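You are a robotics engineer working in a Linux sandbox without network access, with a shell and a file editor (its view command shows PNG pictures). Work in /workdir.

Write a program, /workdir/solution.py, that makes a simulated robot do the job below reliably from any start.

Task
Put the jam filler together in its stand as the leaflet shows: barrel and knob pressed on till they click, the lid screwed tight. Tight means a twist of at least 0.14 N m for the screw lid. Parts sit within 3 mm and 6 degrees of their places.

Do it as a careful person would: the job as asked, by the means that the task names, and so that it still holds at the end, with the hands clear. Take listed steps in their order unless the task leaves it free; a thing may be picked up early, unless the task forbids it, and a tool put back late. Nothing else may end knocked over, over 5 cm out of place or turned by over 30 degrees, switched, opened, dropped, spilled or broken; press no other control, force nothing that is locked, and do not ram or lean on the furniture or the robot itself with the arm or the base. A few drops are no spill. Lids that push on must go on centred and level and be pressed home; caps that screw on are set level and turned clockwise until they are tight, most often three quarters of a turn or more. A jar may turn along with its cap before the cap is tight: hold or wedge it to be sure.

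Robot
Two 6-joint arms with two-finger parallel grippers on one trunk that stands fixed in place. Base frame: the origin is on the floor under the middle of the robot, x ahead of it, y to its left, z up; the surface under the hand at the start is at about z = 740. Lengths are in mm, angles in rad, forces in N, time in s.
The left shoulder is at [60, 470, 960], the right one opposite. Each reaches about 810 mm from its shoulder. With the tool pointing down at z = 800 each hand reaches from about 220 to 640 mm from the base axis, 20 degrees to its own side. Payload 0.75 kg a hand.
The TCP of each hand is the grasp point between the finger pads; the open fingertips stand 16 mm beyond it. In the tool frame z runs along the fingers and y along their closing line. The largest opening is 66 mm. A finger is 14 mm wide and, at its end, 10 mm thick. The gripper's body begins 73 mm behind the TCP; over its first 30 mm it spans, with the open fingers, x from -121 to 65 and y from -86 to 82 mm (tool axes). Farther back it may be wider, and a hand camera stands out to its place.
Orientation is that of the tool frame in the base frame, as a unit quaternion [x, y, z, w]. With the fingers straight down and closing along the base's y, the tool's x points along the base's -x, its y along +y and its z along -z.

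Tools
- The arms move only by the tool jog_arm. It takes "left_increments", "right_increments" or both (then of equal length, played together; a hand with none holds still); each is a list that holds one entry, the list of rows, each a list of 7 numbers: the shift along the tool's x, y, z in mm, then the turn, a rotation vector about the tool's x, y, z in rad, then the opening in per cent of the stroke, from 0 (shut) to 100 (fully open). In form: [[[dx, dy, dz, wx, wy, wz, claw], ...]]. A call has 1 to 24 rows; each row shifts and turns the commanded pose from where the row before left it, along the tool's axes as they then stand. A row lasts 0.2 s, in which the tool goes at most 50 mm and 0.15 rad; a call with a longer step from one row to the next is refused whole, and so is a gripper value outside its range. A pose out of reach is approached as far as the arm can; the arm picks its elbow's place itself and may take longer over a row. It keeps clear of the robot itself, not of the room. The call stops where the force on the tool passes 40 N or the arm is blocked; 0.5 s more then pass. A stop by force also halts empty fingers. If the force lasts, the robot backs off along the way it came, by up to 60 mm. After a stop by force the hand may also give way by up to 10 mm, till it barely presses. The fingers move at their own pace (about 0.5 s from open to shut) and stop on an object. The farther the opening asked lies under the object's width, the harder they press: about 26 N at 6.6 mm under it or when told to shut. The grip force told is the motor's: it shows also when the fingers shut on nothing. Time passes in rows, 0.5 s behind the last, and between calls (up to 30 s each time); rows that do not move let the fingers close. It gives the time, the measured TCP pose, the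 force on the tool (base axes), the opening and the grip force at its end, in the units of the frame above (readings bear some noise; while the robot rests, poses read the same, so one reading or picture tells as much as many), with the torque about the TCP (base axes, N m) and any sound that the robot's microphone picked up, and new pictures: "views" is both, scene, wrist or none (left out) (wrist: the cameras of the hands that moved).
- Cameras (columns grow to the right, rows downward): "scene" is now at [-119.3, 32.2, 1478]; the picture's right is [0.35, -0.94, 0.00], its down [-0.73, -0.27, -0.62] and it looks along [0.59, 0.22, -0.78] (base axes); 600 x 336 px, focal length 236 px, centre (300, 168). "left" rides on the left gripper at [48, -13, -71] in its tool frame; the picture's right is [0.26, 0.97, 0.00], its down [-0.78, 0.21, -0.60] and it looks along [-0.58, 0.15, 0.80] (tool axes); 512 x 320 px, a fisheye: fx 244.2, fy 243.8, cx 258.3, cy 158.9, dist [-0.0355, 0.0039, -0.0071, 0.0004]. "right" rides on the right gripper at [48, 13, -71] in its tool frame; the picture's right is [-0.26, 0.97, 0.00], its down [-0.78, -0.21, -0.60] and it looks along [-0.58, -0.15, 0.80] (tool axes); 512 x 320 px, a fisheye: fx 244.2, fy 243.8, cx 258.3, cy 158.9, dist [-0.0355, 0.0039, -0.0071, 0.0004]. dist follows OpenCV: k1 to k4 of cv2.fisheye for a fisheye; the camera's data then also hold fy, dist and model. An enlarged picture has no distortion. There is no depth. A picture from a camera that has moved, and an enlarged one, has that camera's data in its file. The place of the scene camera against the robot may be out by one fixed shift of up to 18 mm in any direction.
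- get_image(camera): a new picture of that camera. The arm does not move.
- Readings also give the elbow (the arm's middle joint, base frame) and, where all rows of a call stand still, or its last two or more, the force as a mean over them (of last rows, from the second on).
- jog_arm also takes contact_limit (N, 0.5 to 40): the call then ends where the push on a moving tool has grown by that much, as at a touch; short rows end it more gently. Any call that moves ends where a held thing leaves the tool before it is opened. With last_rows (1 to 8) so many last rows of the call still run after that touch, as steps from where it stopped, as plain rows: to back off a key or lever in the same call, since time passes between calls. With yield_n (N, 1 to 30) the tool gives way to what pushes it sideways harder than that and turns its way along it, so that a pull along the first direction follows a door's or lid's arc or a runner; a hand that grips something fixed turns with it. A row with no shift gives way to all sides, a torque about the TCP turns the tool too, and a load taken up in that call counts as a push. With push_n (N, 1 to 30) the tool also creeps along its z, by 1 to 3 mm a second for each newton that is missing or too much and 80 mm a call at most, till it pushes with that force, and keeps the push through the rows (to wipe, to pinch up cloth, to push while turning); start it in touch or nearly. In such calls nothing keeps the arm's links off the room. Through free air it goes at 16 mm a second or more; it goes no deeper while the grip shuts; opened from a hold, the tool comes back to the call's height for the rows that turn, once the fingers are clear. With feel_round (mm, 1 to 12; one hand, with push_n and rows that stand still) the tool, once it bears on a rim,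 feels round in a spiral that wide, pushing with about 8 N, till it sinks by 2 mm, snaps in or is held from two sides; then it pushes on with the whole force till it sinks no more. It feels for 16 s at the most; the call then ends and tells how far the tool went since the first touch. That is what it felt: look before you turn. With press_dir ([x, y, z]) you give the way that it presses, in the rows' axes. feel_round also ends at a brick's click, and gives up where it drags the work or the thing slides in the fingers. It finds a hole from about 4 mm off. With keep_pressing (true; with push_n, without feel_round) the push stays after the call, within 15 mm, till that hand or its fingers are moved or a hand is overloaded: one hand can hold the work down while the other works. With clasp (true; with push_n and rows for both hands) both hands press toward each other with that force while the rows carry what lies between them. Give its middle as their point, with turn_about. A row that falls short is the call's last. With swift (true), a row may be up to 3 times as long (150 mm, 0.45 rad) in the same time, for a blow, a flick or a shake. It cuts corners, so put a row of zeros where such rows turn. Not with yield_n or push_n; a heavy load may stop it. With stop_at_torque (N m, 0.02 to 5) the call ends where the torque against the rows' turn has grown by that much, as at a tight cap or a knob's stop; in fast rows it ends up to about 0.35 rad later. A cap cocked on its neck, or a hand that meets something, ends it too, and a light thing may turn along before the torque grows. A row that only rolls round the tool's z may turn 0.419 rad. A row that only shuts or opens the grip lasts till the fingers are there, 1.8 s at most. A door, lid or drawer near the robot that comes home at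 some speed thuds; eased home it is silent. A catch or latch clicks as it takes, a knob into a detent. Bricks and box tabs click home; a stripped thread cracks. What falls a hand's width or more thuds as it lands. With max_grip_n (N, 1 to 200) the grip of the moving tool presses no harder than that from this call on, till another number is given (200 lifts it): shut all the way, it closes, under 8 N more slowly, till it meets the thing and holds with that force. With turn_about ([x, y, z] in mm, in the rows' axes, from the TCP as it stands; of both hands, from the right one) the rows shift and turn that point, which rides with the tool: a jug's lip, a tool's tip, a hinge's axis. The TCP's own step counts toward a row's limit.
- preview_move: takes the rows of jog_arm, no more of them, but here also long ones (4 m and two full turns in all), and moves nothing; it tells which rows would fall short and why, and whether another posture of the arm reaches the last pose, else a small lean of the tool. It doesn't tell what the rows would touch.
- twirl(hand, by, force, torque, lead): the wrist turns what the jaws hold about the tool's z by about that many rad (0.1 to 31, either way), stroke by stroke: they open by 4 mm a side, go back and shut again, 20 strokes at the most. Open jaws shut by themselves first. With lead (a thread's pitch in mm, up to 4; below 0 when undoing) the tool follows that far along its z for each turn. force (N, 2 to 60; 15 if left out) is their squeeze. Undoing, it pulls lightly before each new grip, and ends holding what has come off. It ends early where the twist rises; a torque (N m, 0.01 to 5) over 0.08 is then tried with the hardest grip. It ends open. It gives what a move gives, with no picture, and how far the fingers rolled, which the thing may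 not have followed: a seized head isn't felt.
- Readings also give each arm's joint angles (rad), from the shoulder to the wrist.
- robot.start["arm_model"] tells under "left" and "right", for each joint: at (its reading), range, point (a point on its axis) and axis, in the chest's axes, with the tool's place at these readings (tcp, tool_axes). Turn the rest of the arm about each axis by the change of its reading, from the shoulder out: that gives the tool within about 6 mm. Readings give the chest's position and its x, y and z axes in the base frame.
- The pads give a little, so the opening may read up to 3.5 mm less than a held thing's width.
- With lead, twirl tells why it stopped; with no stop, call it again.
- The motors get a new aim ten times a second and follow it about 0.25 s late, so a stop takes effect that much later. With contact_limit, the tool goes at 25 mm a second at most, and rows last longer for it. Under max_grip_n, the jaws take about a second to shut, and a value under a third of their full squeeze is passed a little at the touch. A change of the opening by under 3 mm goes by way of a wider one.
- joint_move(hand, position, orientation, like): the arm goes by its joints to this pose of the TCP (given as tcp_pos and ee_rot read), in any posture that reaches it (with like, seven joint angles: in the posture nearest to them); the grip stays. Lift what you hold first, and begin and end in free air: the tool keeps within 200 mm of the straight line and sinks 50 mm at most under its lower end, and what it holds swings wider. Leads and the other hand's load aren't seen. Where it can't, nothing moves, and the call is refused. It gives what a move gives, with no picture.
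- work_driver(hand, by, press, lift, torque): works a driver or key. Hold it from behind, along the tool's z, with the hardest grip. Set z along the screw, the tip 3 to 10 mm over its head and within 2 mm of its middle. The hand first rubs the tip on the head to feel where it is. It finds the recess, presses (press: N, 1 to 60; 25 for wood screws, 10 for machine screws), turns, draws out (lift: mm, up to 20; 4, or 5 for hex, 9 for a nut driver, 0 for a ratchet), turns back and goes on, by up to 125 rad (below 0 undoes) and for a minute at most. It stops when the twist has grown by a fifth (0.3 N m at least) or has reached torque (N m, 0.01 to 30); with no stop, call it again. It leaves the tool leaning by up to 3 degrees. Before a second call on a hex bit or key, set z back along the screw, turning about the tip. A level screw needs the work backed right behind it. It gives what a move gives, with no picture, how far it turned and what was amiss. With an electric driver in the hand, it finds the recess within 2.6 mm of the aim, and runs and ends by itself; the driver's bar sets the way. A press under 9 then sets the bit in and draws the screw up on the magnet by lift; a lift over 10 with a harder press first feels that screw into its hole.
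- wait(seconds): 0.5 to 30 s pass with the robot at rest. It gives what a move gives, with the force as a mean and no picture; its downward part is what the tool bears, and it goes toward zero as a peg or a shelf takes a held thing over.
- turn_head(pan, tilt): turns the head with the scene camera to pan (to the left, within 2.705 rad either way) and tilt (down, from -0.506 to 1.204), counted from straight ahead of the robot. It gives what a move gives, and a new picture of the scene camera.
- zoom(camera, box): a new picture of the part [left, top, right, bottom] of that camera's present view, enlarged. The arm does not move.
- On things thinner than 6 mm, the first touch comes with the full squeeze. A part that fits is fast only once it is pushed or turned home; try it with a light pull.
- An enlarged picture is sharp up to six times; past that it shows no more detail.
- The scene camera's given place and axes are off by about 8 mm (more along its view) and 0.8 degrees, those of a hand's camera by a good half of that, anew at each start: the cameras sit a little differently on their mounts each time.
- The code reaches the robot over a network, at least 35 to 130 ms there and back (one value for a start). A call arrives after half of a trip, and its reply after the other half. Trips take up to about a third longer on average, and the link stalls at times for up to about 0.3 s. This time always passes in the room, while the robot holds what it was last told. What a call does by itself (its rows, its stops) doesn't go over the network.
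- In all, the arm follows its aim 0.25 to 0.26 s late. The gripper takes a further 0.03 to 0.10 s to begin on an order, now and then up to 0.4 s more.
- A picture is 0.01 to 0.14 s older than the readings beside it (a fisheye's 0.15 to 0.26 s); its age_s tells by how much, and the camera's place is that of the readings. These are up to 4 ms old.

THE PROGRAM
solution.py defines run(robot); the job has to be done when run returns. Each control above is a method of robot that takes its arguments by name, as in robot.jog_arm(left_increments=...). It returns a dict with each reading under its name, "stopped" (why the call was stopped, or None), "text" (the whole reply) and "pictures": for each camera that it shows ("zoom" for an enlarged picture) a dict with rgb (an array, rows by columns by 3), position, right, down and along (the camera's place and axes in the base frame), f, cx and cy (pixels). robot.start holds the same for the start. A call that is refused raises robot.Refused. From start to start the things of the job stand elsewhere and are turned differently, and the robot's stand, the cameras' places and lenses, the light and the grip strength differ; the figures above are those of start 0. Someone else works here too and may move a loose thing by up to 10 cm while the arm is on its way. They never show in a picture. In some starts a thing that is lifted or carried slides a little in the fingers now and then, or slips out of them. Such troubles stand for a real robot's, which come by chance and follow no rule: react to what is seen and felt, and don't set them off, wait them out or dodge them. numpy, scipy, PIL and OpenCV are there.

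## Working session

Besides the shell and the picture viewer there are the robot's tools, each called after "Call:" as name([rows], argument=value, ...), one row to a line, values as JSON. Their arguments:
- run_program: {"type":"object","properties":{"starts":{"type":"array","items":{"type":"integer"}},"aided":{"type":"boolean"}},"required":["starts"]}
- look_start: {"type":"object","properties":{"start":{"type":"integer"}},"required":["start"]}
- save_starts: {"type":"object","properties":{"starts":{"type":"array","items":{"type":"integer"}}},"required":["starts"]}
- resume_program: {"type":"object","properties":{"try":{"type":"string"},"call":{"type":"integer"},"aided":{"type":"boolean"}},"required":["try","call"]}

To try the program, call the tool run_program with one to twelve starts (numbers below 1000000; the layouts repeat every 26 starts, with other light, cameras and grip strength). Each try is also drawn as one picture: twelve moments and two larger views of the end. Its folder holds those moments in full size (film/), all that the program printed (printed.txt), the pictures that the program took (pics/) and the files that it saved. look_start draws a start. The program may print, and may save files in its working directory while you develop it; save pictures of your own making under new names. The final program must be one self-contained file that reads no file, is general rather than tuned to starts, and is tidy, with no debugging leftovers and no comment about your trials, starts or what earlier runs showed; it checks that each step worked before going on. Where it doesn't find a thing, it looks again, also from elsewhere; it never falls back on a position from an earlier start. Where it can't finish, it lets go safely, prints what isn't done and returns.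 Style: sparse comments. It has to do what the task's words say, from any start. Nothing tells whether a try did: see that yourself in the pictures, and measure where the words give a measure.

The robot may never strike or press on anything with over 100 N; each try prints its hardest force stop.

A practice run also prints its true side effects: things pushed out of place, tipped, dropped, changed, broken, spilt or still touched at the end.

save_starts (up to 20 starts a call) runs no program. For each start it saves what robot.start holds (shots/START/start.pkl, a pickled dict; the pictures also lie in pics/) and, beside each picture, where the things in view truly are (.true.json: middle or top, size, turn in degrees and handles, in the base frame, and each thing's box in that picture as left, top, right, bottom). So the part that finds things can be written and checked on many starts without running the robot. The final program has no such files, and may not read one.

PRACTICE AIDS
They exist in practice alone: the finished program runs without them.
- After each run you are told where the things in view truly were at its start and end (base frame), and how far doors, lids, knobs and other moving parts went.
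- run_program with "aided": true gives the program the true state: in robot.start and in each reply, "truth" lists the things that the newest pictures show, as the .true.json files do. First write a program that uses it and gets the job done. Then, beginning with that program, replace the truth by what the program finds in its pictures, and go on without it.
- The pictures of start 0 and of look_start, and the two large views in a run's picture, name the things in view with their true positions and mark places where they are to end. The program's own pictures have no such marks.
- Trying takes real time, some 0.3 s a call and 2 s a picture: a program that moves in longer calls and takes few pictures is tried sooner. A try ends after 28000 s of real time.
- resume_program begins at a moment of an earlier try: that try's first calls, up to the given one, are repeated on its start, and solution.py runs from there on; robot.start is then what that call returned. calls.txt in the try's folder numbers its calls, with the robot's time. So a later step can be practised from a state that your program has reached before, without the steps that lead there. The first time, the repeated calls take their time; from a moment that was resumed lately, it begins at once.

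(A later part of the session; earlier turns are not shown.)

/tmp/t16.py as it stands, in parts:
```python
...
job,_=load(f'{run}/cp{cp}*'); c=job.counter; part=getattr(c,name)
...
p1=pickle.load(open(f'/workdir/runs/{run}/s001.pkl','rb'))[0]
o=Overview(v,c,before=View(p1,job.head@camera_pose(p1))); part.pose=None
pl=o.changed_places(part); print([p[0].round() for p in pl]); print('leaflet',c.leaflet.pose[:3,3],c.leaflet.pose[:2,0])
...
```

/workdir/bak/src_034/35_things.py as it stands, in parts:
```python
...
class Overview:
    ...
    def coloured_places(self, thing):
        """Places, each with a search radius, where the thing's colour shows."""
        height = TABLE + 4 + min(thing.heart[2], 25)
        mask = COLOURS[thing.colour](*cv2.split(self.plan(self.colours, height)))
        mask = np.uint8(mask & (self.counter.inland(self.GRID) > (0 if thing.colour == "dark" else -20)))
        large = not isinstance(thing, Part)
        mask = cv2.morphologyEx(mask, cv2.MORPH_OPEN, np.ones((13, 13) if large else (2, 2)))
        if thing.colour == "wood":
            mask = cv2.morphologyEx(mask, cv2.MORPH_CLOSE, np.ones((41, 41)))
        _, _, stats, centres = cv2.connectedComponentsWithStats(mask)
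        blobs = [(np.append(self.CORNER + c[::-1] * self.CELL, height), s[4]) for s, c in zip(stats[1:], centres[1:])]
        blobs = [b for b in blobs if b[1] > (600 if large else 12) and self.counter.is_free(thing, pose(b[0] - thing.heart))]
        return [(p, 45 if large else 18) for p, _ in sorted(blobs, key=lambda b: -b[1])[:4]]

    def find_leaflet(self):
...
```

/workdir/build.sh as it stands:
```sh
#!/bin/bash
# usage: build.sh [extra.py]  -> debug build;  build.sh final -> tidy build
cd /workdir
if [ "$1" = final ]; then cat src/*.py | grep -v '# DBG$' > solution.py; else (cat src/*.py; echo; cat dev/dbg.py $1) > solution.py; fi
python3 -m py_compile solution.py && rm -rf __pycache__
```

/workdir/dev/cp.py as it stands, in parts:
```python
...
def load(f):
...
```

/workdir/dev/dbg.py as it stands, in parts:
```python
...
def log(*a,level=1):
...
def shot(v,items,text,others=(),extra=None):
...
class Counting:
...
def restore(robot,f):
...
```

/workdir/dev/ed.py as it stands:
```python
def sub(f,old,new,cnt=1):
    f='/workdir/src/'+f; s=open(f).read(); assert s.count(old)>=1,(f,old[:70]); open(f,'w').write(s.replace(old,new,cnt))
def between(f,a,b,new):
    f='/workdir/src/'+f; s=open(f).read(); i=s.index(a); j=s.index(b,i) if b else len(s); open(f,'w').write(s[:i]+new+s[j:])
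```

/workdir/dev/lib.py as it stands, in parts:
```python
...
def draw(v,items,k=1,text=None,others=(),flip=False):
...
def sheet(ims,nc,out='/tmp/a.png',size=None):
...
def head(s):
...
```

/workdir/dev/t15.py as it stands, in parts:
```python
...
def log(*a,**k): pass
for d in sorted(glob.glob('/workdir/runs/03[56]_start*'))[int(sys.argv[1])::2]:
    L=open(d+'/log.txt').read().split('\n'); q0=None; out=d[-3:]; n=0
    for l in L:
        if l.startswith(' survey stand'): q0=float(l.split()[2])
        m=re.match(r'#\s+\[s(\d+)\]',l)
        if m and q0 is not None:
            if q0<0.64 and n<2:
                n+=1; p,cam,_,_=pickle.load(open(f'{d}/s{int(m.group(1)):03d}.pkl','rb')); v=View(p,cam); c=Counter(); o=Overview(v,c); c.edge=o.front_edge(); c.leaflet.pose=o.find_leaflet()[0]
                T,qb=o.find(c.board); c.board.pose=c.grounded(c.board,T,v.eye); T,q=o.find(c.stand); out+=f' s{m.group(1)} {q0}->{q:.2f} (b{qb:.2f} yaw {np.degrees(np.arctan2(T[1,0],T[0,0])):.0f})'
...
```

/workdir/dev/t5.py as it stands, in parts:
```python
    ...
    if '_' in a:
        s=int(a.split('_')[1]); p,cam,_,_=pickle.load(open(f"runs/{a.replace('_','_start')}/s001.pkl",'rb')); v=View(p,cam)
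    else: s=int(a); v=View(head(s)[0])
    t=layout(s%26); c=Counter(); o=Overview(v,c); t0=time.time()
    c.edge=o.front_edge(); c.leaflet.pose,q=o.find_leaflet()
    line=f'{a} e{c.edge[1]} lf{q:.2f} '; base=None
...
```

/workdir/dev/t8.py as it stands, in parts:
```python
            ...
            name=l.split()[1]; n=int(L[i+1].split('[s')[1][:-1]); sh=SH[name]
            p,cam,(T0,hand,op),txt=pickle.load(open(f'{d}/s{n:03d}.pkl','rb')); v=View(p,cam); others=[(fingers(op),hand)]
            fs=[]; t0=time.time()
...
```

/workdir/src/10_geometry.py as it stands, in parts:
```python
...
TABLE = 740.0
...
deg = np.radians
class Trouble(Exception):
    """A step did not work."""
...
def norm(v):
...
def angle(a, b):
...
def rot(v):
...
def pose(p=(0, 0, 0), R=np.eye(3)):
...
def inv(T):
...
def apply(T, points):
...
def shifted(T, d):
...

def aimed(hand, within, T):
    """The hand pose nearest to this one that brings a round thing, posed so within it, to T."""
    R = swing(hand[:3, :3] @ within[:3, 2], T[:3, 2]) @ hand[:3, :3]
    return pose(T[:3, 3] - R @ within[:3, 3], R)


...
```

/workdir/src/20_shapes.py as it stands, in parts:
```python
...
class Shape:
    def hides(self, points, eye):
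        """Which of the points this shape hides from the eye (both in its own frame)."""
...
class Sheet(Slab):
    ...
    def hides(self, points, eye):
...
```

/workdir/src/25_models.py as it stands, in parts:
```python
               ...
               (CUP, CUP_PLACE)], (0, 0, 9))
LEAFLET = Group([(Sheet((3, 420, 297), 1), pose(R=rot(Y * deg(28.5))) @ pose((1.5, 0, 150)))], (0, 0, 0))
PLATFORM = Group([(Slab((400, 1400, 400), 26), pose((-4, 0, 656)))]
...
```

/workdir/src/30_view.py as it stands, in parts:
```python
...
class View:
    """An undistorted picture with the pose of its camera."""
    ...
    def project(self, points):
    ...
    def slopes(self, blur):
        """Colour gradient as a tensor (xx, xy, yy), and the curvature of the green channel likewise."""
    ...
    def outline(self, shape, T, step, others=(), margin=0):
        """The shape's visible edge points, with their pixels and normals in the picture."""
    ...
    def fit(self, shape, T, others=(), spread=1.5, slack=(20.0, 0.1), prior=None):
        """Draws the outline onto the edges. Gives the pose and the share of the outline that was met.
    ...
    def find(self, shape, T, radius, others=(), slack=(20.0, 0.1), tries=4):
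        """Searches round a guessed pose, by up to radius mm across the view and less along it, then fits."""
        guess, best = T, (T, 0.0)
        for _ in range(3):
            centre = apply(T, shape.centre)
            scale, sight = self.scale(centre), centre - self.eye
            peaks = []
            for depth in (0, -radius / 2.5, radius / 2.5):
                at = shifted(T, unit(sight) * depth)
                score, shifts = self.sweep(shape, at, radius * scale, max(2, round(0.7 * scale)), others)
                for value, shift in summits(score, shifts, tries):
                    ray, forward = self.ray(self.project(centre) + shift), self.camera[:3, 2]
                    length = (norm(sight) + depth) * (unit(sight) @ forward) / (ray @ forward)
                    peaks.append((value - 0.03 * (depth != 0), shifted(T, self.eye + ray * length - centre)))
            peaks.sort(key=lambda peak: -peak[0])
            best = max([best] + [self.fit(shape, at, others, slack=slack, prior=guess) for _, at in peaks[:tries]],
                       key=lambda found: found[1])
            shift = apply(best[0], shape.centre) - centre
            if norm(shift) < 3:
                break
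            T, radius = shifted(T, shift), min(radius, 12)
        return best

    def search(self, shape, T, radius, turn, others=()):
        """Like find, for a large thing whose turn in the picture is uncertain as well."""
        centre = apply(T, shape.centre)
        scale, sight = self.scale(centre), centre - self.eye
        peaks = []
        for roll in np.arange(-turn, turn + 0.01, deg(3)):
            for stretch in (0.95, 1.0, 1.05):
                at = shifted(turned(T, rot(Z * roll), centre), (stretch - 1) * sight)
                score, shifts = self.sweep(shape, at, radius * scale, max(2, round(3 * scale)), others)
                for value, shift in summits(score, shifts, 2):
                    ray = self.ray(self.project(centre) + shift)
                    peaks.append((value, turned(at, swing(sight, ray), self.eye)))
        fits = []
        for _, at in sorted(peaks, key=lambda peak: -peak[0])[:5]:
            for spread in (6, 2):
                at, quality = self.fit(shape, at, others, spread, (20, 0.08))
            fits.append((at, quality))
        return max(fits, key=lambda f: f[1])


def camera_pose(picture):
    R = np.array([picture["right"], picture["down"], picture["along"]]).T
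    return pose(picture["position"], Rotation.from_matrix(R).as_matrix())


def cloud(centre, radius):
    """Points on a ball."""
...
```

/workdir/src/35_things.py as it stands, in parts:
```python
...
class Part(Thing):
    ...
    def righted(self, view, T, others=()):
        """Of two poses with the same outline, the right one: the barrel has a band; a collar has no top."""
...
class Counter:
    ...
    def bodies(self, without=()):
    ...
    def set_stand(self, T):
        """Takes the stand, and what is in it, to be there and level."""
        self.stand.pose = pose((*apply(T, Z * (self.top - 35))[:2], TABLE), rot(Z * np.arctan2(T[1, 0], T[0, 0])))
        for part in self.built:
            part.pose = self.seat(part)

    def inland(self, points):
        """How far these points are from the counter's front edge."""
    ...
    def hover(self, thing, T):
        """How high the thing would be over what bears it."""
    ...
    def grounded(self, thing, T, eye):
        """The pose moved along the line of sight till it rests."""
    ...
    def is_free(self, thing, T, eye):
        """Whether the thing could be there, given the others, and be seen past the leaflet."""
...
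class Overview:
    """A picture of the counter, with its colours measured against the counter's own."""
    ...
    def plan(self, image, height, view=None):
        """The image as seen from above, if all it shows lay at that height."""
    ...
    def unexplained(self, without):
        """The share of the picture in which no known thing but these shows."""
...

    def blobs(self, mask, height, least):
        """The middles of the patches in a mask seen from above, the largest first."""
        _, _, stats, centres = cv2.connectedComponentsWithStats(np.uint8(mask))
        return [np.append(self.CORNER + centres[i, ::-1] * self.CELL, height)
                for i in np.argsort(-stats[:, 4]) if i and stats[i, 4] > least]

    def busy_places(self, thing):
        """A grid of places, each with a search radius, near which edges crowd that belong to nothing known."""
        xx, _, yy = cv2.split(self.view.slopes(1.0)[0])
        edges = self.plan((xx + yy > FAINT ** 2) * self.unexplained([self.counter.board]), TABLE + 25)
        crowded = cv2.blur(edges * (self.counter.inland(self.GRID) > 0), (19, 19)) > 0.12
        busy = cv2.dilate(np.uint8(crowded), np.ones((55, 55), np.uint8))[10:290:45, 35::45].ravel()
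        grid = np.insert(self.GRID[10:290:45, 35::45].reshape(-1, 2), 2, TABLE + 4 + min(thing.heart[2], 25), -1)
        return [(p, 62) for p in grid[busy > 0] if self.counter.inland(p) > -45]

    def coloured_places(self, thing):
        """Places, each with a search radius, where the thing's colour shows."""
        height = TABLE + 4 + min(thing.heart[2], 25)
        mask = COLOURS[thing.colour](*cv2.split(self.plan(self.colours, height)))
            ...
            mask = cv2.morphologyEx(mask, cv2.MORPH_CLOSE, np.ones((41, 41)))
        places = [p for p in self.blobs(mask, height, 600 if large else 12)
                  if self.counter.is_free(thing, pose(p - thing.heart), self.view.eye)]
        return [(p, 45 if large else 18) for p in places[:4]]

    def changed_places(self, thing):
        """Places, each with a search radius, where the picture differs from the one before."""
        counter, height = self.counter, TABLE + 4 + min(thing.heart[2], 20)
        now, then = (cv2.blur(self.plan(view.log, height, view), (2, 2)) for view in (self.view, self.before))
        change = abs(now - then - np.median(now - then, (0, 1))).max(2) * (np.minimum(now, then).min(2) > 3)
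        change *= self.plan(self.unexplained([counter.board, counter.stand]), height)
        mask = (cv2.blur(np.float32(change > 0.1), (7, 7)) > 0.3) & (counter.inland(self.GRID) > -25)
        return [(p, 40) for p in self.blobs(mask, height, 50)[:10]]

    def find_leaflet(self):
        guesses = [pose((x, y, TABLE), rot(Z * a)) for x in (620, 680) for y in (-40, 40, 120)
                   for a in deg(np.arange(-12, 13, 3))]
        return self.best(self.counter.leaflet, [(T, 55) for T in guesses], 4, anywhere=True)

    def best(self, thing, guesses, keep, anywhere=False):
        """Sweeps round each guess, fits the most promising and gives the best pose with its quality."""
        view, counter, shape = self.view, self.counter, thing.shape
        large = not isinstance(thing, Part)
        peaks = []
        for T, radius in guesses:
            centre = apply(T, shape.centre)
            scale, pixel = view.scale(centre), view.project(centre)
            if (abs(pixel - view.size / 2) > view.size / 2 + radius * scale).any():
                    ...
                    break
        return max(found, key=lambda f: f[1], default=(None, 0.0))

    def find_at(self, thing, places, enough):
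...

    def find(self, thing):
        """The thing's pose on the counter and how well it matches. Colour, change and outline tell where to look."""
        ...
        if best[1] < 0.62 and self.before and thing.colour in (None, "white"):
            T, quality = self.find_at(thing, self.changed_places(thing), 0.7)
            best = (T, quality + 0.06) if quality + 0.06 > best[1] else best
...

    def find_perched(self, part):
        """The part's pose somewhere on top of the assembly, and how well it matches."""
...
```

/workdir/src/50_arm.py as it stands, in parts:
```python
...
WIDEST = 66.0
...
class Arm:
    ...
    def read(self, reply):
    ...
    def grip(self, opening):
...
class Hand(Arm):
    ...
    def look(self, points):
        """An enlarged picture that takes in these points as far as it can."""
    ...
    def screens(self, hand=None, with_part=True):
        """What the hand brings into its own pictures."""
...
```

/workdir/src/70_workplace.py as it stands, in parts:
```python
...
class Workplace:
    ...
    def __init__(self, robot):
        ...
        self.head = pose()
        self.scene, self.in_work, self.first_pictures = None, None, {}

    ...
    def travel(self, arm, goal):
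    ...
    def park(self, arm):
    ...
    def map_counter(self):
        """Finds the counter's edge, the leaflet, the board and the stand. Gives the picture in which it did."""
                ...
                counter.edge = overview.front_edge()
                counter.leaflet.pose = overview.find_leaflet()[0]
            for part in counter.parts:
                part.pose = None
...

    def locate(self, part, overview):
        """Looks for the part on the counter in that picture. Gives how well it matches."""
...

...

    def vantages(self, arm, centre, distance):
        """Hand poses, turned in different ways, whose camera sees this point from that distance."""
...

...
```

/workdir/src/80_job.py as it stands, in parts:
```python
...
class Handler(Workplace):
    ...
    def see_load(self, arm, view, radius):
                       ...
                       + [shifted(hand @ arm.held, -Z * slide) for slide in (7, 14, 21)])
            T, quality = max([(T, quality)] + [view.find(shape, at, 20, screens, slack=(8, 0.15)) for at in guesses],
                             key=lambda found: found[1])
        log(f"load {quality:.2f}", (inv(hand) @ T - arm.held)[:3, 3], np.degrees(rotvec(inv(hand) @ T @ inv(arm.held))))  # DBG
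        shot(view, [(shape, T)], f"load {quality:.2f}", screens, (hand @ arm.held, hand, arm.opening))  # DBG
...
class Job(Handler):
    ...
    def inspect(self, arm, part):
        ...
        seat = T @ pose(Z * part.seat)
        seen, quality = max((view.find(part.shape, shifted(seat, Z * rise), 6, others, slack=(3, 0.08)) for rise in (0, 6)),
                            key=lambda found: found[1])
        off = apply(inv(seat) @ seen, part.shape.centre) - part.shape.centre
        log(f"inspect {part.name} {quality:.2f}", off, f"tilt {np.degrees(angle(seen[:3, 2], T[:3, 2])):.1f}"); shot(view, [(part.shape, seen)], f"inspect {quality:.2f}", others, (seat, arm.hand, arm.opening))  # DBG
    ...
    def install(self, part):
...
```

```bash
cd /workdir && cat > /tmp/e.py <<'E'
exec(open('/workdir/dev/ed.py').read())
sub('25_models.py','deg(28.5)','deg(30)')
between('35_things.py','    def changed_places','    def best(','''    def changed_places(self, thing):
        """Places, each with a search radius, where the picture differs from the one before."""
        counter, height = self.counter, TABLE + 4 + min(thing.heart[2], 20)
        now, then = (cv2.blur(self.plan(view.log, height, view), (2, 2)) for view in (self.view, self.before))
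        change = abs(now - then - np.median(now - then, (0, 1))).max(2) * (np.minimum(now, then).min(2) > 3)
        change *= self.plan(self.unexplained([counter.board, counter.stand]), height) * (counter.inland(self.GRID) > -25)
        share, places = cv2.blur(np.float32(change > 0.1), (15, 15)), []
        while share.max() > 0.12 and len(places) < 12:
            spot = self.GRID.reshape(-1, 2)[share.argmax()]
            share[np.linalg.norm(self.GRID - spot, axis=2) < 45] = 0
            places.append((np.append(spot, height), 45))
        return places

    def find_leaflet(self):
        T = self.counter.leaflet.pose
        if T is not None:
            return self.view.find(LEAFLET, upright(T, TABLE), 18, slack=((15, 15, 2), (0.005, 0.02, 0.05)))[0]
        guesses = [pose((x, y, TABLE), rot(Z * a)) for x in (620, 680) for y in (-40, 40, 120)
                   for a in deg(np.arange(-12, 13, 3))]
        return self.best(self.counter.leaflet, [(T, 55) for T in guesses], 4, anywhere=True)[0]

''')
sub('10_geometry.py','def aimed(','''def upright(T, height):
    """The same place on the map and the same heading, but untilted and at that height."""
    return pose((*T[:2, 3], height), rot(Z * np.arctan2(T[1, 0], T[0, 0])))


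def aimed(''')
sub('35_things.py','''pose((*apply(T, Z * (self.top - 35))[:2], TABLE), rot(Z * np.arctan2(T[1, 0], T[0, 0])))''','upright(T @ pose(Z * (self.top - 35)), TABLE)')
sub('70_workplace.py','''                counter.leaflet.pose = overview.find_leaflet()[0]
''','''            counter.leaflet.pose = overview.find_leaflet()
''')
between('35_things.py','    def blobs(','    def busy_places','')
sub('35_things.py','''        places = [p for p in self.blobs(mask, height, 600 if large else 12)
                  if self.counter.is_free(thing, pose(p - thing.heart), self.view.eye)]
''','''        _, _, stats, centres = cv2.connectedComponentsWithStats(mask)
        places = [np.append(self.CORNER + centres[i, ::-1] * self.CELL, height)
                  for i in np.argsort(-stats[:, 4]) if i and stats[i, 4] > (600 if large else 12)]
        places = [p for p in places if self.counter.is_free(thing, pose(p - thing.heart), self.view.eye)]
''')
E
python3 /tmp/e.py; sed -i 's/c.leaflet.pose,q=o.find_leaflet()/c.leaflet.pose=o.find_leaflet(); q=0/' dev/t5.py; sed -i 's/o.find_leaflet()\[0\]/o.find_leaflet()/' dev/t15.py; sed -i 's/part.pose=None$/part.pose=None; c.leaflet.pose=o.find_leaflet()/' /tmp/t16.py; cp /tmp/t16.py dev/t16.py; OMP_NUM_THREADS=1 python3 /tmp/t16.py 036_start139 122 15 nozzle
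```

```text
[array([538., 248., 764.]), array([576., 274., 764.]), array([620., 284., 764.]), array([566., 318., 764.]), array([666., 280., 764.]), array([586., 230., 764.]), array([318., 298., 764.]), array([528., 292., 764.])]
leaflet [637.   59.4 740.9] [1.  0.1]
0.2907873813043587 [592.1 208.4 779.4] [-0. -0.  1.]
```

```bash
cd /workdir && cat >> /tmp/t16.py <<'E'
L=[(LEAFLET,c.leaflet.pose)]; res=[]
for a in deg(np.arange(-70,-10,6)):
  for tilt in (70,):
    R=rot(Z*a)@rot(Y*deg(tilt)); T=pose(np.array([657,281,759])-R@part.shape.centre,R); T=shifted(T,-Z*c.hover(part,T))
    T,q=v.find(part.shape,T,25,L,slack=(10,0.1)); res.append((q,T))
q,T=max(res,key=lambda r:r[0]); print(q,apply(T,part.shape.centre),T[:3,2],len(v.outline(part.shape,T,3,L)[0])/len(v.outline(part.shape,T,3)[0]),c.is_free(part,T,v.eye),c.hover(part,T))
im=draw(v,[(part.shape,T)],4,others=L); x,y=(v.project(apply(T,part.shape.centre))*4).astype(int); sheet([im[max(0,y-200):y+200,max(0,x-300):x+300]],1)
part.pose=c.grounded(part,T,v.eye)
for a in job.arms: a.part=None
job.planner.plan(part)
E
OMP_NUM_THREADS=1 python3 /tmp/t16.py 036_start139 122 15 nozzle 2>&1 | tail -4
```

```text
leaflet [637.   59.4 740.9] [1.  0.1]
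0.2907873813043587 [592.1 208.4 779.4] [-0. -0.  1.]
0.5175068123321657 [660.8 270.7 755.5] [ 0.8 -0.5  0.3] 0.20833333333333334 False -2.610391536858174
 plan nozzle: left grip 1 lean 110 cost 31.1+0.3+11.8 (array([299.9,   2.8, 775.7]), array([ 0.3, -0.9, -0.1]))
```

View /tmp/a.png

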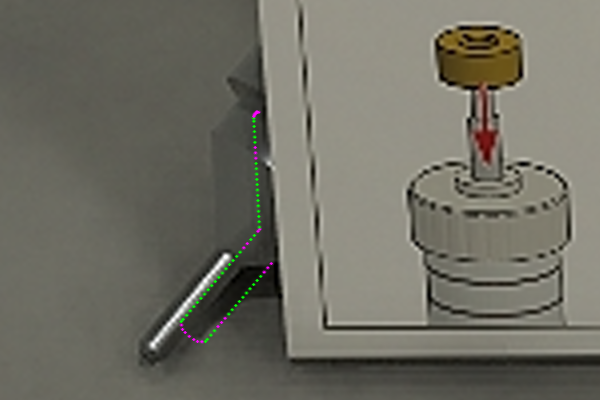

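```bash
cd /workdir && cat > /tmp/e.py <<'E'
exec(open('/workdir/dev/ed.py').read())
between('35_things.py','    def changed_places','    def find_leaflet','''    def changed_places(self):
        """Places, each with a search radius, where edges show that were not in the picture before."""
        def strength(view, reach):
            xx, _, yy = cv2.split(view.slopes(1.0)[0])
            return self.plan(cv2.dilate(np.sqrt(xx + yy), np.ones((reach, reach))), height, view)

        counter, height = self.counter, TABLE + 20
        now, then = strength(self.view, 3), strength(self.before, 7)
        fresh = (now > 1.5 * then + 0.006) & (then > 0) & (counter.inland(self.GRID) > -25)
        share, places = cv2.blur(fresh * self.plan(self.unexplained([counter.board, counter.stand]), height), (21, 21)), []
        while share.max() > 0.04 and len(places) < 8:
            log("  change", self.GRID.reshape(-1, 2)[share.argmax()], f"{share.max():.2f}", level=2)  # DBG
            spot = self.GRID.reshape(-1, 2)[share.argmax()]
            share[np.linalg.norm(self.GRID - spot, axis=2) < 50] = 0
            places.append((np.append(spot, height), 45))
        return places

''')
sub('35_things.py','self.changed_places(thing)','self.changed_places()')
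E
python3 /tmp/e.py; cat > dev/t16.py <<'E'
exec(open('/workdir/dev/cp.py').read())
import re
_log=log
for d in sorted(glob.glob('/workdir/runs/03[56]_start*'))[int(sys.argv[1])::2]:
    L=open(d+'/log.txt').read().split('\n'); seen=set()
    for i,l in enumerate(L):
        m=re.match(r' TROUBLE the (nozzle|barrel) is not (properly|where)',l) or (re.match(r' TROUBLE.*held thing',l) and re.match(r' plan (nozzle|barrel)',[x for x in L[:i] if x.startswith(' plan')][-1]))
        if not m or m.group(1) in seen: continue
        name=m.group(1); seen.add(name)
        job,_=load(f"{d.split('/')[-1]}/cp{int(L[i+1].split()[-1]):03d}_trouble*"); c=job.counter; part=getattr(c,name)
        n=int(next(re.match(r'#\s+\[s(\d+)\]',x).group(1) for x in L[i:] if re.match(r'#\s+\[s(\d+)\]',x))); old=next(x for x in L[i:] if x.startswith(' survey '+name))
        p,cam,_,_=pickle.load(open(f'{d}/s{n:03d}.pkl','rb')); v=View(p,cam); p1=pickle.load(open(d+'/s001.pkl','rb'))[0]
        o=Overview(v,c,before=View(p1,job.head@camera_pose(p1))); part.pose=None; c.leaflet.pose=o.find_leaflet()
        out=[]; log=lambda *a,**k: out.append(f'{a[1].astype(int)}{a[2]}') if 'change' in a[0] else None
        T,q=o.find_at(part,o.changed_places(),0.7)
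        print(d[-3:],re.sub(r'array|\s+',' ',old[8:]),'|',f'{q:.2f}',None if T is None else apply(T,part.shape.centre).round(),' '.join(out),flush=True)
E
export OMP_NUM_THREADS=1; (python3 dev/t16.py 0 > /tmp/q0 2>&1 & python3 dev/t16.py 1 > /tmp/q1 2>&1; wait); cat /tmp/q0 /tmp/q1 | cut -c1-230
```

```text
116 nozzle 0.77 ( ([667. , 349.2, 757.3]), 70) | 0.77 [670. 351. 754.] [638 322]0.99 [690 336]0.92 [640 372]0.72 [676 288]0.29 [734 360]0.10 [614 278]0.07
116 barrel 0.73 ( ([360.9, -60.8, 764.5]), 92) | 0.73 [357. -60. 771.] [382 -80]0.81 [328 -60]0.62 [368 -30]0.34 [426 -56]0.14 [322 -10]0.11 [ 518 -254]0.08 [ 602 -306]0.08 [ 422 -110]0.06
118 barrel 0.81 ( ([412.7, 68.3, 789.1]), 0) | 0.81 [411.  68. 791.] [436  66]0.52 [484  80]0.38 [ 620 -264]0.22 [388  80]0.20 [448 116]0.09 [486 222]0.08 [400  30]0.07
120 nozzle 0.75 ( ([456.7, -17.1, 757.7]), 69) | 0.75 [465. -17. 748.] [450 -16]0.97 [400 -14]0.55 [424  30]0.35 [422 562]0.13 [430 378]0.12 [420 612]0.12 [428 448]0.12 [448 494]0.12
120 barrel 0.69 ( ([ 385.8, -117.4, 763.2]), 90) | 0.69 [ 392. -119.  754.] [ 350 -120]0.91 [390 -90]0.82 [ 380 -160]0.44 [ 420 -130]0.15 [430 378]0.13 [422 564]0.12 [426 492]0.12 [446 446]0.12
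122 nozzle 0.67 ( ([563.7, 226.6, 766.1]), 68) | 0.61 [581. 232. 747.] [560 234]0.57 [610 242]0.29 [522 200]0.15 [576 282]0.09 [590 194]0.07
122 barrel 0.64 ( ([304.5, 405.9, 763. ]), 90) | 0.64 [310. 411. 754.] [272 398]0.84 [318 418]0.70 [312 368]0.47 [278 448]0.41 [364 438]0.07 [ 564 -172]0.06
124 nozzle 0.76 ( ([493.7, 104.1, 766.4]), 69) | 0.76 [494. 104. 766.] [470  92]0.83 [518  78]0.48 [506 128]0.31 [482  42]0.12 [434  56]0.04
124 barrel 0.69 ( ([292.4, -36.6, 763.3]), 90) | 0.69 [292. -37. 763.] [262 -32]0.85 [310 -16]0.68 [300 -66]0.41 [252 -82]0.24 [ 478 -308]0.16 [272  18]0.15 [348 -50]0.14 [ 396 -242]0.12
126 nozzle 0.67 ( ([358. , 119.7, 757.2]), 70) | 0.67 [358. 120. 757.] [320 136]0.84 [364 112]0.34 [362 164]0.24 [306  88]0.08 [312 186]0.05
126 barrel 0.75 ( ([539.5, 205. , 772. ]), 90) | 0.75 [543. 206. 768.] [596 212]0.76 [544 198]0.47 [494 202]0.23 [ 654 -224]0.17 [ 534 -158]0.12 [366 112]0.11 [582 164]0.11 [558 246]0.06
128 barrel 0.74 ( ([378.1, 278. , 789.3]), 1) | 0.74 [376. 277. 792.] [410 286]0.36 [364 266]0.30 [ 516 -178]0.17 [458 300]0.10 [ 838 -194]0.08 [ 432 -168]0.05
134 barrel 0.77 ( ([385.7, 186.6, 780.4]), 1) | 0.77 [384. 186. 782.] [392 194]0.94 [344 180]0.35 [422 154]0.25 [442 204]0.22 [ 490 -128]0.15 [682  90]0.13 [356 230]0.12 [ 566 -174]0.10
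136 barrel 0.83 ( ([404.7, 249.6, 789.2]), 0) | 0.84 [410. 252. 783.] [420 266]0.54 [380 236]0.27 [468 280]0.23 [ 426 -104]0.09 [516 264]0.07 [426 216]0.07 [320 146]0.06 [ 486 -112]0.05
117 nozzle 0.76 ( ([475.5, -79.8, 757.6]), 69) | 0.76 [481. -81. 751.] [466 -78]0.98 [416 -76]0.52 [444 -32]0.31 [512 -98]0.11 [ 442 -122]0.10 [ 834 -190]0.10
117 barrel 0.74 ( ([444.5, 22.8, 780.2]), 0) | 0.74 [444.  23. 781.] [460  28]0.95 [510  20]0.62 [410  24]0.47 [440 -18]0.16 [ 372 -194]0.14 [ 834 -190]0.09 [490  68]0.09
119 barrel 0.73 ( ([450.6, 154.4, 789. ]), 0) | 0.73 [455. 156. 784.] [488 156]0.56 [438 154]0.47 [536 170]0.25 [314 206]0.13 [414 612]0.13 [418 562]0.12 [426 420]0.11 [452 524]0.09
121 nozzle 0.58 ( ([350.3, 315.6, 781. ]), 0) | 0.44 [370. 329. 755.] [426 466]0.13 [456 506]0.12 [420 576]0.12 [448 618]0.11 [428 396]0.09 [464 432]0.08 [312 312]0.05
123 nozzle 0.43 None | 0.22 [626. 245. 774.] [618 254]0.15 [ 650 -124]0.13
125 nozzle 0.83 ( ([492.1, 162.2, 790.2]), 179) | 0.83 [496. 163. 785.] [480 166]0.74 [530 162]0.41 [500 120]0.11 [570 192]0.10 [508 208]0.06 [450 126]0.05
125 barrel 0.78 ( ([542.5, 376.9, 764.2]), 92) | 0.78 [542. 377. 764.] [558 352]0.44 [528 410]0.39 [508 348]0.29 [576 424]0.25 [ 610 -238]0.14 [ 518 -218]0.05 [ 580 -198]0.04
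127 nozzle 0.67 ( ([ 447.4, -123.8, 757.4]), 69) | 0.61 [ 452. -125.  751.] [ 462 -144]0.90 [ 428 -106]0.52 [ 510 -130]0.17 [476 -92]0.09 [388 -76]0.05 [ 422 -174]0.04
127 barrel 0.79 ( ([423.3, 75.5, 789.1]), 0) | 0.79 [425.  76. 787.] [436  72]0.52 [486  72]0.29 [390  92]0.17 [396  42]0.09 [508 118]0.06 [ 374 -194]0.04
135 nozzle 0.66 ( ([302.1, -41.2, 757.6]), 69) | 0.60 [300. -41. 761.] [306 -36]0.94 [356 -42]0.42 [258 -50]0.29 [310  14]0.22 [326 -82]0.18 [544 160]0.09
139 nozzle 0.45 None | 0.24 [575. 207. 791.] [634 270]0.24 [678 294]0.19
```

```bash
cd /workdir && cat > /tmp/e.py <<'E'
exec(open('/workdir/dev/ed.py').read())
between('35_things.py','    def find(self, thing):','    def find_perched','''    def find(self, thing, hints=()):
        """The thing's pose on the counter and how well it matches. Colour, hints and edges tell where to look."""
        best = self.best(thing, [(thing.pose, 15)], 2) if thing.pose is not None else (None, 0.0)
        if thing.colour and best[1] < 0.65:
            best = better(best, self.find_at(thing, self.coloured_places(thing), 0.85))
        if thing.colour in ("red", "yellow", "blue"):
            return best
        if best[1] < 0.65:
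            best = better(best, self.find_at(thing, hints, 0.7))
        if best[1] < (0.55 if thing.colour else 0.65):
            other = self.find_at(thing, self.busy_places(thing), 0.7 if thing.colour else 0.62)
            best = other if other[1] > max(best[1] + 0.05, 0.5 * bool(thing.colour)) else best
        return best

''')
sub('30_view.py','''def camera_pose(''','''def better(*found):
    """Of poses with their qualities, the best."""
    return max(found, key=lambda f: f[1], default=(None, 0.0))


def camera_pose(''')
sub('30_view.py','''            best = max([best] + [self.fit(shape, at, others, slack=slack, prior=guess) for _, at in peaks[:tries]],
                       key=lambda found: found[1])
''','''            best = better(best, *(self.fit(shape, at, others, slack=slack, prior=guess) for _, at in peaks[:tries]))
''')
sub('30_view.py','return max(fits, key=lambda f: f[1])','return better(*fits)')
sub('35_things.py','return max(found, key=lambda f: f[1], default=(None, 0.0))','return better(*found)')
sub('80_job.py','''            T, quality = max([(T, quality)] + [view.find(shape, at, 20, screens, slack=(8, 0.15)) for at in guesses],
                             key=lambda found: found[1])
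''','''            T, quality = better((T, quality), *(view.find(shape, at, 20, screens, slack=(8, 0.15)) for at in guesses))
''')
sub('80_job.py','''        seen, quality = max((view.find(part.shape, shifted(seat, Z * rise), 6, others, slack=(3, 0.08)) for rise in (0, 6)),
                            key=lambda found: found[1])
''','''        seen, quality = better(*(view.find(part.shape, shifted(seat, Z * rise), 6, others, slack=(3, 0.08)) for rise in (0, 6)))
''')
between('70_workplace.py','    def locate(self','    def vantages','''    def locate(self, part, overview, hints):
        """The part's pose on the counter as that picture has it, if it shows; and how well it matches."""
        T, quality = overview.find(part, hints)
        T = self.counter.grounded(part, part.righted(overview.view, T), overview.view.eye) if quality > 0.5 else None
        log("survey", part.name, f"{quality:.2f}", None if T is None else (apply(T, part.shape.centre), round(np.degrees(angle(T[:3, 2], Z)))))  # DBG
        return T, quality

    def survey(self):
        """Finds all loose things anew with the head camera."""
        counter = self.counter
        for arm in sorted(self.arms, key=lambda arm: arm.part is not None):
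            self.park(arm)
        overview = self.map_counter()
        for part in (counter.knob, counter.collar, counter.piston, counter.lid, counter.nozzle, counter.barrel):
            if part not in counter.built and all(arm.part is not part for arm in self.arms):
                part.pose, quality = self.locate(part, overview, overview.changed_places())
                if part is self.in_work:
                    T, match = overview.find_perched(part)
                    log("  on the stand?", f"{match:.2f}", None if T is None else T[:3, 3])  # DBG
                    if match > max(quality - 0.15, 0.54):
                        part.pose = T
        self.changes = [spot for spot, _ in overview.changed_places()]
        shot(overview.view, counter.bodies(), "survey")  # DBG

    def seek(self, part):
        """Looks with the hands' cameras: where the head saw something new, behind the stand, then all over."""
        def openness(arm, hand):
            points, eye = cloud(spot + 20 * Z, 35), apply(hand, arm.lens[:3, 3])
            hidden = [shape.hides(apply(inv(T), points), apply(inv(T), eye)) for shape, T in self.counter.bodies()]
            return -np.any(hidden, 0).sum() - norm(arm.shoulder - spot) / 100

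        near = self.changes[:4] + [self.counter.stand.pose[:3, 3] + (70, -40, 20)]
        grid = [np.array([x, y, TABLE]) for x, y in itertools.product((350, 560), (-330, -90, 150, 390))]
        part.doubted, best = [], (None, 0.0)
        for spot, distance in [(spot, 270) for spot in near] + [(spot, 380) for spot in grid]:
            if stations := [(arm, T) for arm in self.arms for T in self.vantages(arm, spot, distance)]:
                arm, T = max(stations, key=lambda station: openness(*station))
                arm.grip(WIDEST)
                self.travel(arm, T)
                view = arm.look([cloud(spot, 1.3 * distance - 230)])
                log("SEEK", part.name, arm.side, spot)  # DBG
                best = better(best, self.locate(part, Overview(view, self.counter, arm.screens()), [(spot, 60)]))
                shot(view, self.counter.bodies() + [(part.shape, best[0])] * (best[0] is not None), "seek", arm.screens())  # DBG
                if best[1] > 0.62:
                    break
        part.pose = best[0]
        if part.pose is None:
            raise Trouble(f"the {part.name} is not to be seen")

''')
sub('70_workplace.py','self.scene, self.in_work, self.first_pictures = None, None, {}','self.scene, self.in_work, self.first_pictures, self.changes = None, None, {}, []')
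E
python3 /tmp/e.py; ./build.sh; cat > dev/x.py <<'E'
def run(robot):
    robot=Counting(robot); job,ex=restore(robot,'036_start139/cp122*'); c=job.counter
    job.first_pictures={0.05:pickle.load(open('/workdir/runs/036_start139/s001.pkl','rb'))[0]}
    job.in_work=c.nozzle
    job.survey()
    try: job.install(c.nozzle); log('DONE')
    except Exception: log(traceback.format_exc())
E
./build.sh dev/x.py; sed -n 120,123p runs/036_start139/calls.txt
```

```text
120 252.6 s joint_move
121 253.7 s wait
122 253.8 s zoom
123 261.7 s wait
```

Call:
resume_program(try="036_start139", call=122)

```text
start 139: the program ran to its end; ended at 362 s after 91 calls; force stops 0; side effects: none; picture: runs/037_start139/film.png
truly, at the start (base frame, mm): filler stand middle [487.0, -129.0, 782.0], turned -100.0 degrees; long nozzle middle [565.0, 253.0, 781.0], turned 149.0 degrees; piston middle [583.0, 140.0, 796.0], turned -153.0 degrees; stop collar middle [408.0, 82.0, 755.0], turned 165.0 degrees; barrel middle [308.0, 235.0, 780.0], turned -115.0 degrees; screw lid middle [300.0, 122.0, 751.0], turned 78.0 degrees; knob middle [383.0, 25.0, 751.0], turned 19.0 degrees; drying board middle [440.0, 200.0, 777.0], turned -90.0 degrees
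truly, at the end (base frame, mm): filler stand middle [487.0, -129.0, 782.0], turned -100.0 degrees; long nozzle middle [475.0, -127.0, 804.0], turned 125.0 degrees; piston middle [583.0, 140.0, 796.0], turned -153.0 degrees; stop collar middle [408.0, 82.0, 755.0], turned 166.0 degrees; barrel middle [308.0, 235.0, 780.0], turned -115.0 degrees; screw lid middle [300.0, 122.0, 751.0], turned 78.0 degrees; knob middle [383.0, 25.0, 751.0], turned 19.0 degrees; filler leaflet middle [737.0, 68.0, 873.0], turned -86.0 degrees; drying board middle [440.0, 200.0, 777.0], turned -90.0 degrees
```

```bash
cd /workdir; ls runs | tail -5; wc -l src/*; tail -60 runs/037_start139/log.txt | cut -c1-220
```

```text
036_start136
036_start137
036_start138
036_start139
037_start139
  103 src/10_geometry.py
  176 src/20_shapes.py
   45 src/25_models.py
  192 src/30_view.py
  339 src/35_things.py
   47 src/40_kinematics.py
  238 src/50_arm.py
  191 src/60_planner.py
  201 src/70_workplace.py
  368 src/80_job.py
 1900 total
#   settle [-0.6  0.4 -1.3] [ 0.5 -0.5 -0.1]
 gripped 50.9 force 32.7
 load 0.75 [1.9 2.6 1.7] [-0.4 -0.7  0.9]
#    [s4]
#   lower 8.5 10.3 [ 1.  -1.9] [-0.5  0.6  0.3] 
#   lower 6.5 5.2 [0.  1.3] [-2.7  4.6  1.2] 
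#   lower 4.5 3.2 [0.5 0.9] [-1.6  3.4  0.6] 
#   lower 2.5 2.9 [ 1.6 -0.2] [ 1.4 -1.5 -0.4] 
#   lower 0.5 0.1 [0.6 0.3] [2.  0.6 5. ] 
#   lower -1.5 0.4 [ 0.7 -0.7] [-2.5  6.9  1.2] 
#   lower -3.5 0.3 [ 1.6 -2.3] [-0.4 -0.2 10.5] 
   lowered to 0.3 [ 1.6 -2.3] [-0.4 -0.2 10.5]
   press 0 0.1 [0.1 0. ] [-3.5  4.6  3.1] 0.10 0.02 
 checkpoint nozzle 164
 plan nozzle: right grip 0 lean 40 cost 1.6+3.7+0.0 None
 sight first 0.57
 sight nozzle 0.62 [2.1 2.1 1.6] tilt 69.3 hover 1.4
#    [s5]
#   settle [0.7 1.8 0.7] [-0.1 -0.  -0.1]
#   settle [-1.1 -1.6 -0.7] [-0.8  0.4 -0.3]
#   settle [-1.  -1.  -0.5] [-0.6  0.4 -0.3]
 sight first 0.62
 sight nozzle 0.62 [ 0.2  0.2 -0.4] tilt 69.7 hover 1.3
#    [s6]
#   settle [ 0.  -1.1  0.5] [ 0.  -0.1  0.1]
#   settle [-0.  -0.3  1.2] [ 0.3 -0.1  0.2]
 gripped 51.0 force 32.9
 load 0.76 [ 0.8 -1.2 -1.4] [ 0.5  0.6 -0.4]
#    [s7]
 assembly 0.74 [2.5 0.4 0.9] tilt 0.1
#    [s8]
#   settle [  2.8   0.7 -48.5] [ 0.1 -0.6  0.1]
#   settle [ 0.3 -0.7 -0.4] [-0.4 -0.1 -0.2]
#   settle [-0.3 -0.   0. ] [-0.3  0.2 -0.3]
 load 0.74 [ 0.4 -0.  -0.5] [0.3 0.1 0.1]
#    [s9]
 assembly 0.76 [-0.5 -0.5  0.5] tilt 0.1
#    [s10]
 miss [-0.6  0.3 -0.6]
#   lower 23.9 22.3 [ 0.1 -0.6] [ 0.3 -0.6  0.7] 
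#   lower 20.4 20.1 [ 0.1 -0.7] [0.1 1.1 1.1] 
#   lower 16.9 17.4 [0.7 0.9] [0.7 1.4 1.3] 
#   lower 13.4 14.0 [0.4 0.7] [-0.1 -0.5  0.4] 
#   lower 9.9 10.0 [-0.1  0.1] [1.9 1.  0.6] 
#   lower 7.9 6.3 [-0.6 -0.2] [-4.  -5.5  0.1] 
#   lower 5.9 5.0 [0.8 1. ] [-5.8 -7.6 -0.2] 
#   lower 3.9 3.9 [0.8 0.6] [ 3.8  5.5 -2.8] 
#   lower 1.9 2.8 [0.3 0.2] [-0.2 -0.3  0.8] 
#   lower -0.1 1.4 [-0.5  0.3] [-1.4 -1.9  1.1] 
#   lower -2.1 1.9 [ 0.7 -0.3] [-2.2 -2.1  4.1] 
#   lower -4.1 1.8 [1.1 0. ] [-1.9  1.5 11.1] 
   lowered to 1.8 [1.1 0. ] [-1.9  1.5 11.1]
 checkpoint nozzle_lowered 201
   press 0 0.2 [-0.7 -0.5] [ 1.4  1.4 -1. ] 1.91 0.07 
 checkpoint nozzle 206
 assembly 0.76 [-0.4 -0.8 -0.7] tilt 0.2
#    [s11]
 inspect nozzle 0.70 [ 0.2 -0.3  0.3] tilt 0.5
#    [s12]
 DONE
```

```bash
cd /workdir; cat build.sh; cat dev/x.py; cat dev/t5.py
```

```text
#!/bin/bash
# usage: build.sh [extra.py]  -> debug build;  build.sh final -> tidy build
cd /workdir
if [ "$1" = final ]; then cat src/*.py | grep -v '# DBG$' > solution.py; else (cat src/*.py; echo; cat dev/dbg.py $1) > solution.py; fi
python3 -m py_compile solution.py && rm -rf __pycache__
def run(robot):
    robot=Counting(robot); job,ex=restore(robot,'036_start139/cp122*'); c=job.counter
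    job.first_pictures={0.05:pickle.load(open('/workdir/runs/036_start139/s001.pkl','rb'))[0]}
    job.in_work=c.nozzle
    job.survey()
    try: job.install(c.nozzle); log('DONE')
    except Exception: log(traceback.format_exc())
exec(open('/workdir/dev/lib.py').read())
sys.path.insert(0,'/workdir/dev'); from layouts import layout,NAMES
def log(*a,**k): pass
for a in sys.argv[1:]:
    if '_' in a:
        s=int(a.split('_')[1]); p,cam,_,_=pickle.load(open(f"runs/{a.replace('_','_start')}/s001.pkl",'rb')); v=View(p,cam)
    else: s=int(a); v=View(head(s)[0])
    t=layout(s%26); c=Counter(); o=Overview(v,c); t0=time.time()
    c.edge=o.front_edge(); c.leaflet.pose=o.find_leaflet(); q=0
    line=f'{a} e{c.edge[1]} lf{q:.2f} '; base=None
    for th in (c.board,c.stand,c.knob,c.collar,c.piston,c.lid,c.nozzle,c.barrel):
        T,q=o.find(th)
        if T is None: line+=f'{th.name} NONE '; continue
        th.pose=c.grounded(th,T,v.eye); tr=t[NAMES[th.name]]
        cen=apply(th.pose,th.shape.centre if th.name!='stand' else (0,12,0)); e=cen[:2]-tr['centre'][:2]
        if base is None: base=e
        e=norm(e-base); tilt=np.degrees(angle(T[:3,2],Z))
        bad=e>13 or abs(tilt-tr['tilt'])>12
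        if th.name=='stand': bad|=abs((np.degrees(np.arctan2(T[1,0],T[0,0]))-tr['yaw']+180)%360-180)>4
        if bad or q<0.62: line+=f"{th.name[:2]}{q:.2f}"+(f"[e{e:.0f} t{tilt:.0f}/{tr['tilt']:.0f}]!! " if bad else ' ')
    print(line,f'{time.time()-t0:.0f}s',flush=True)
```

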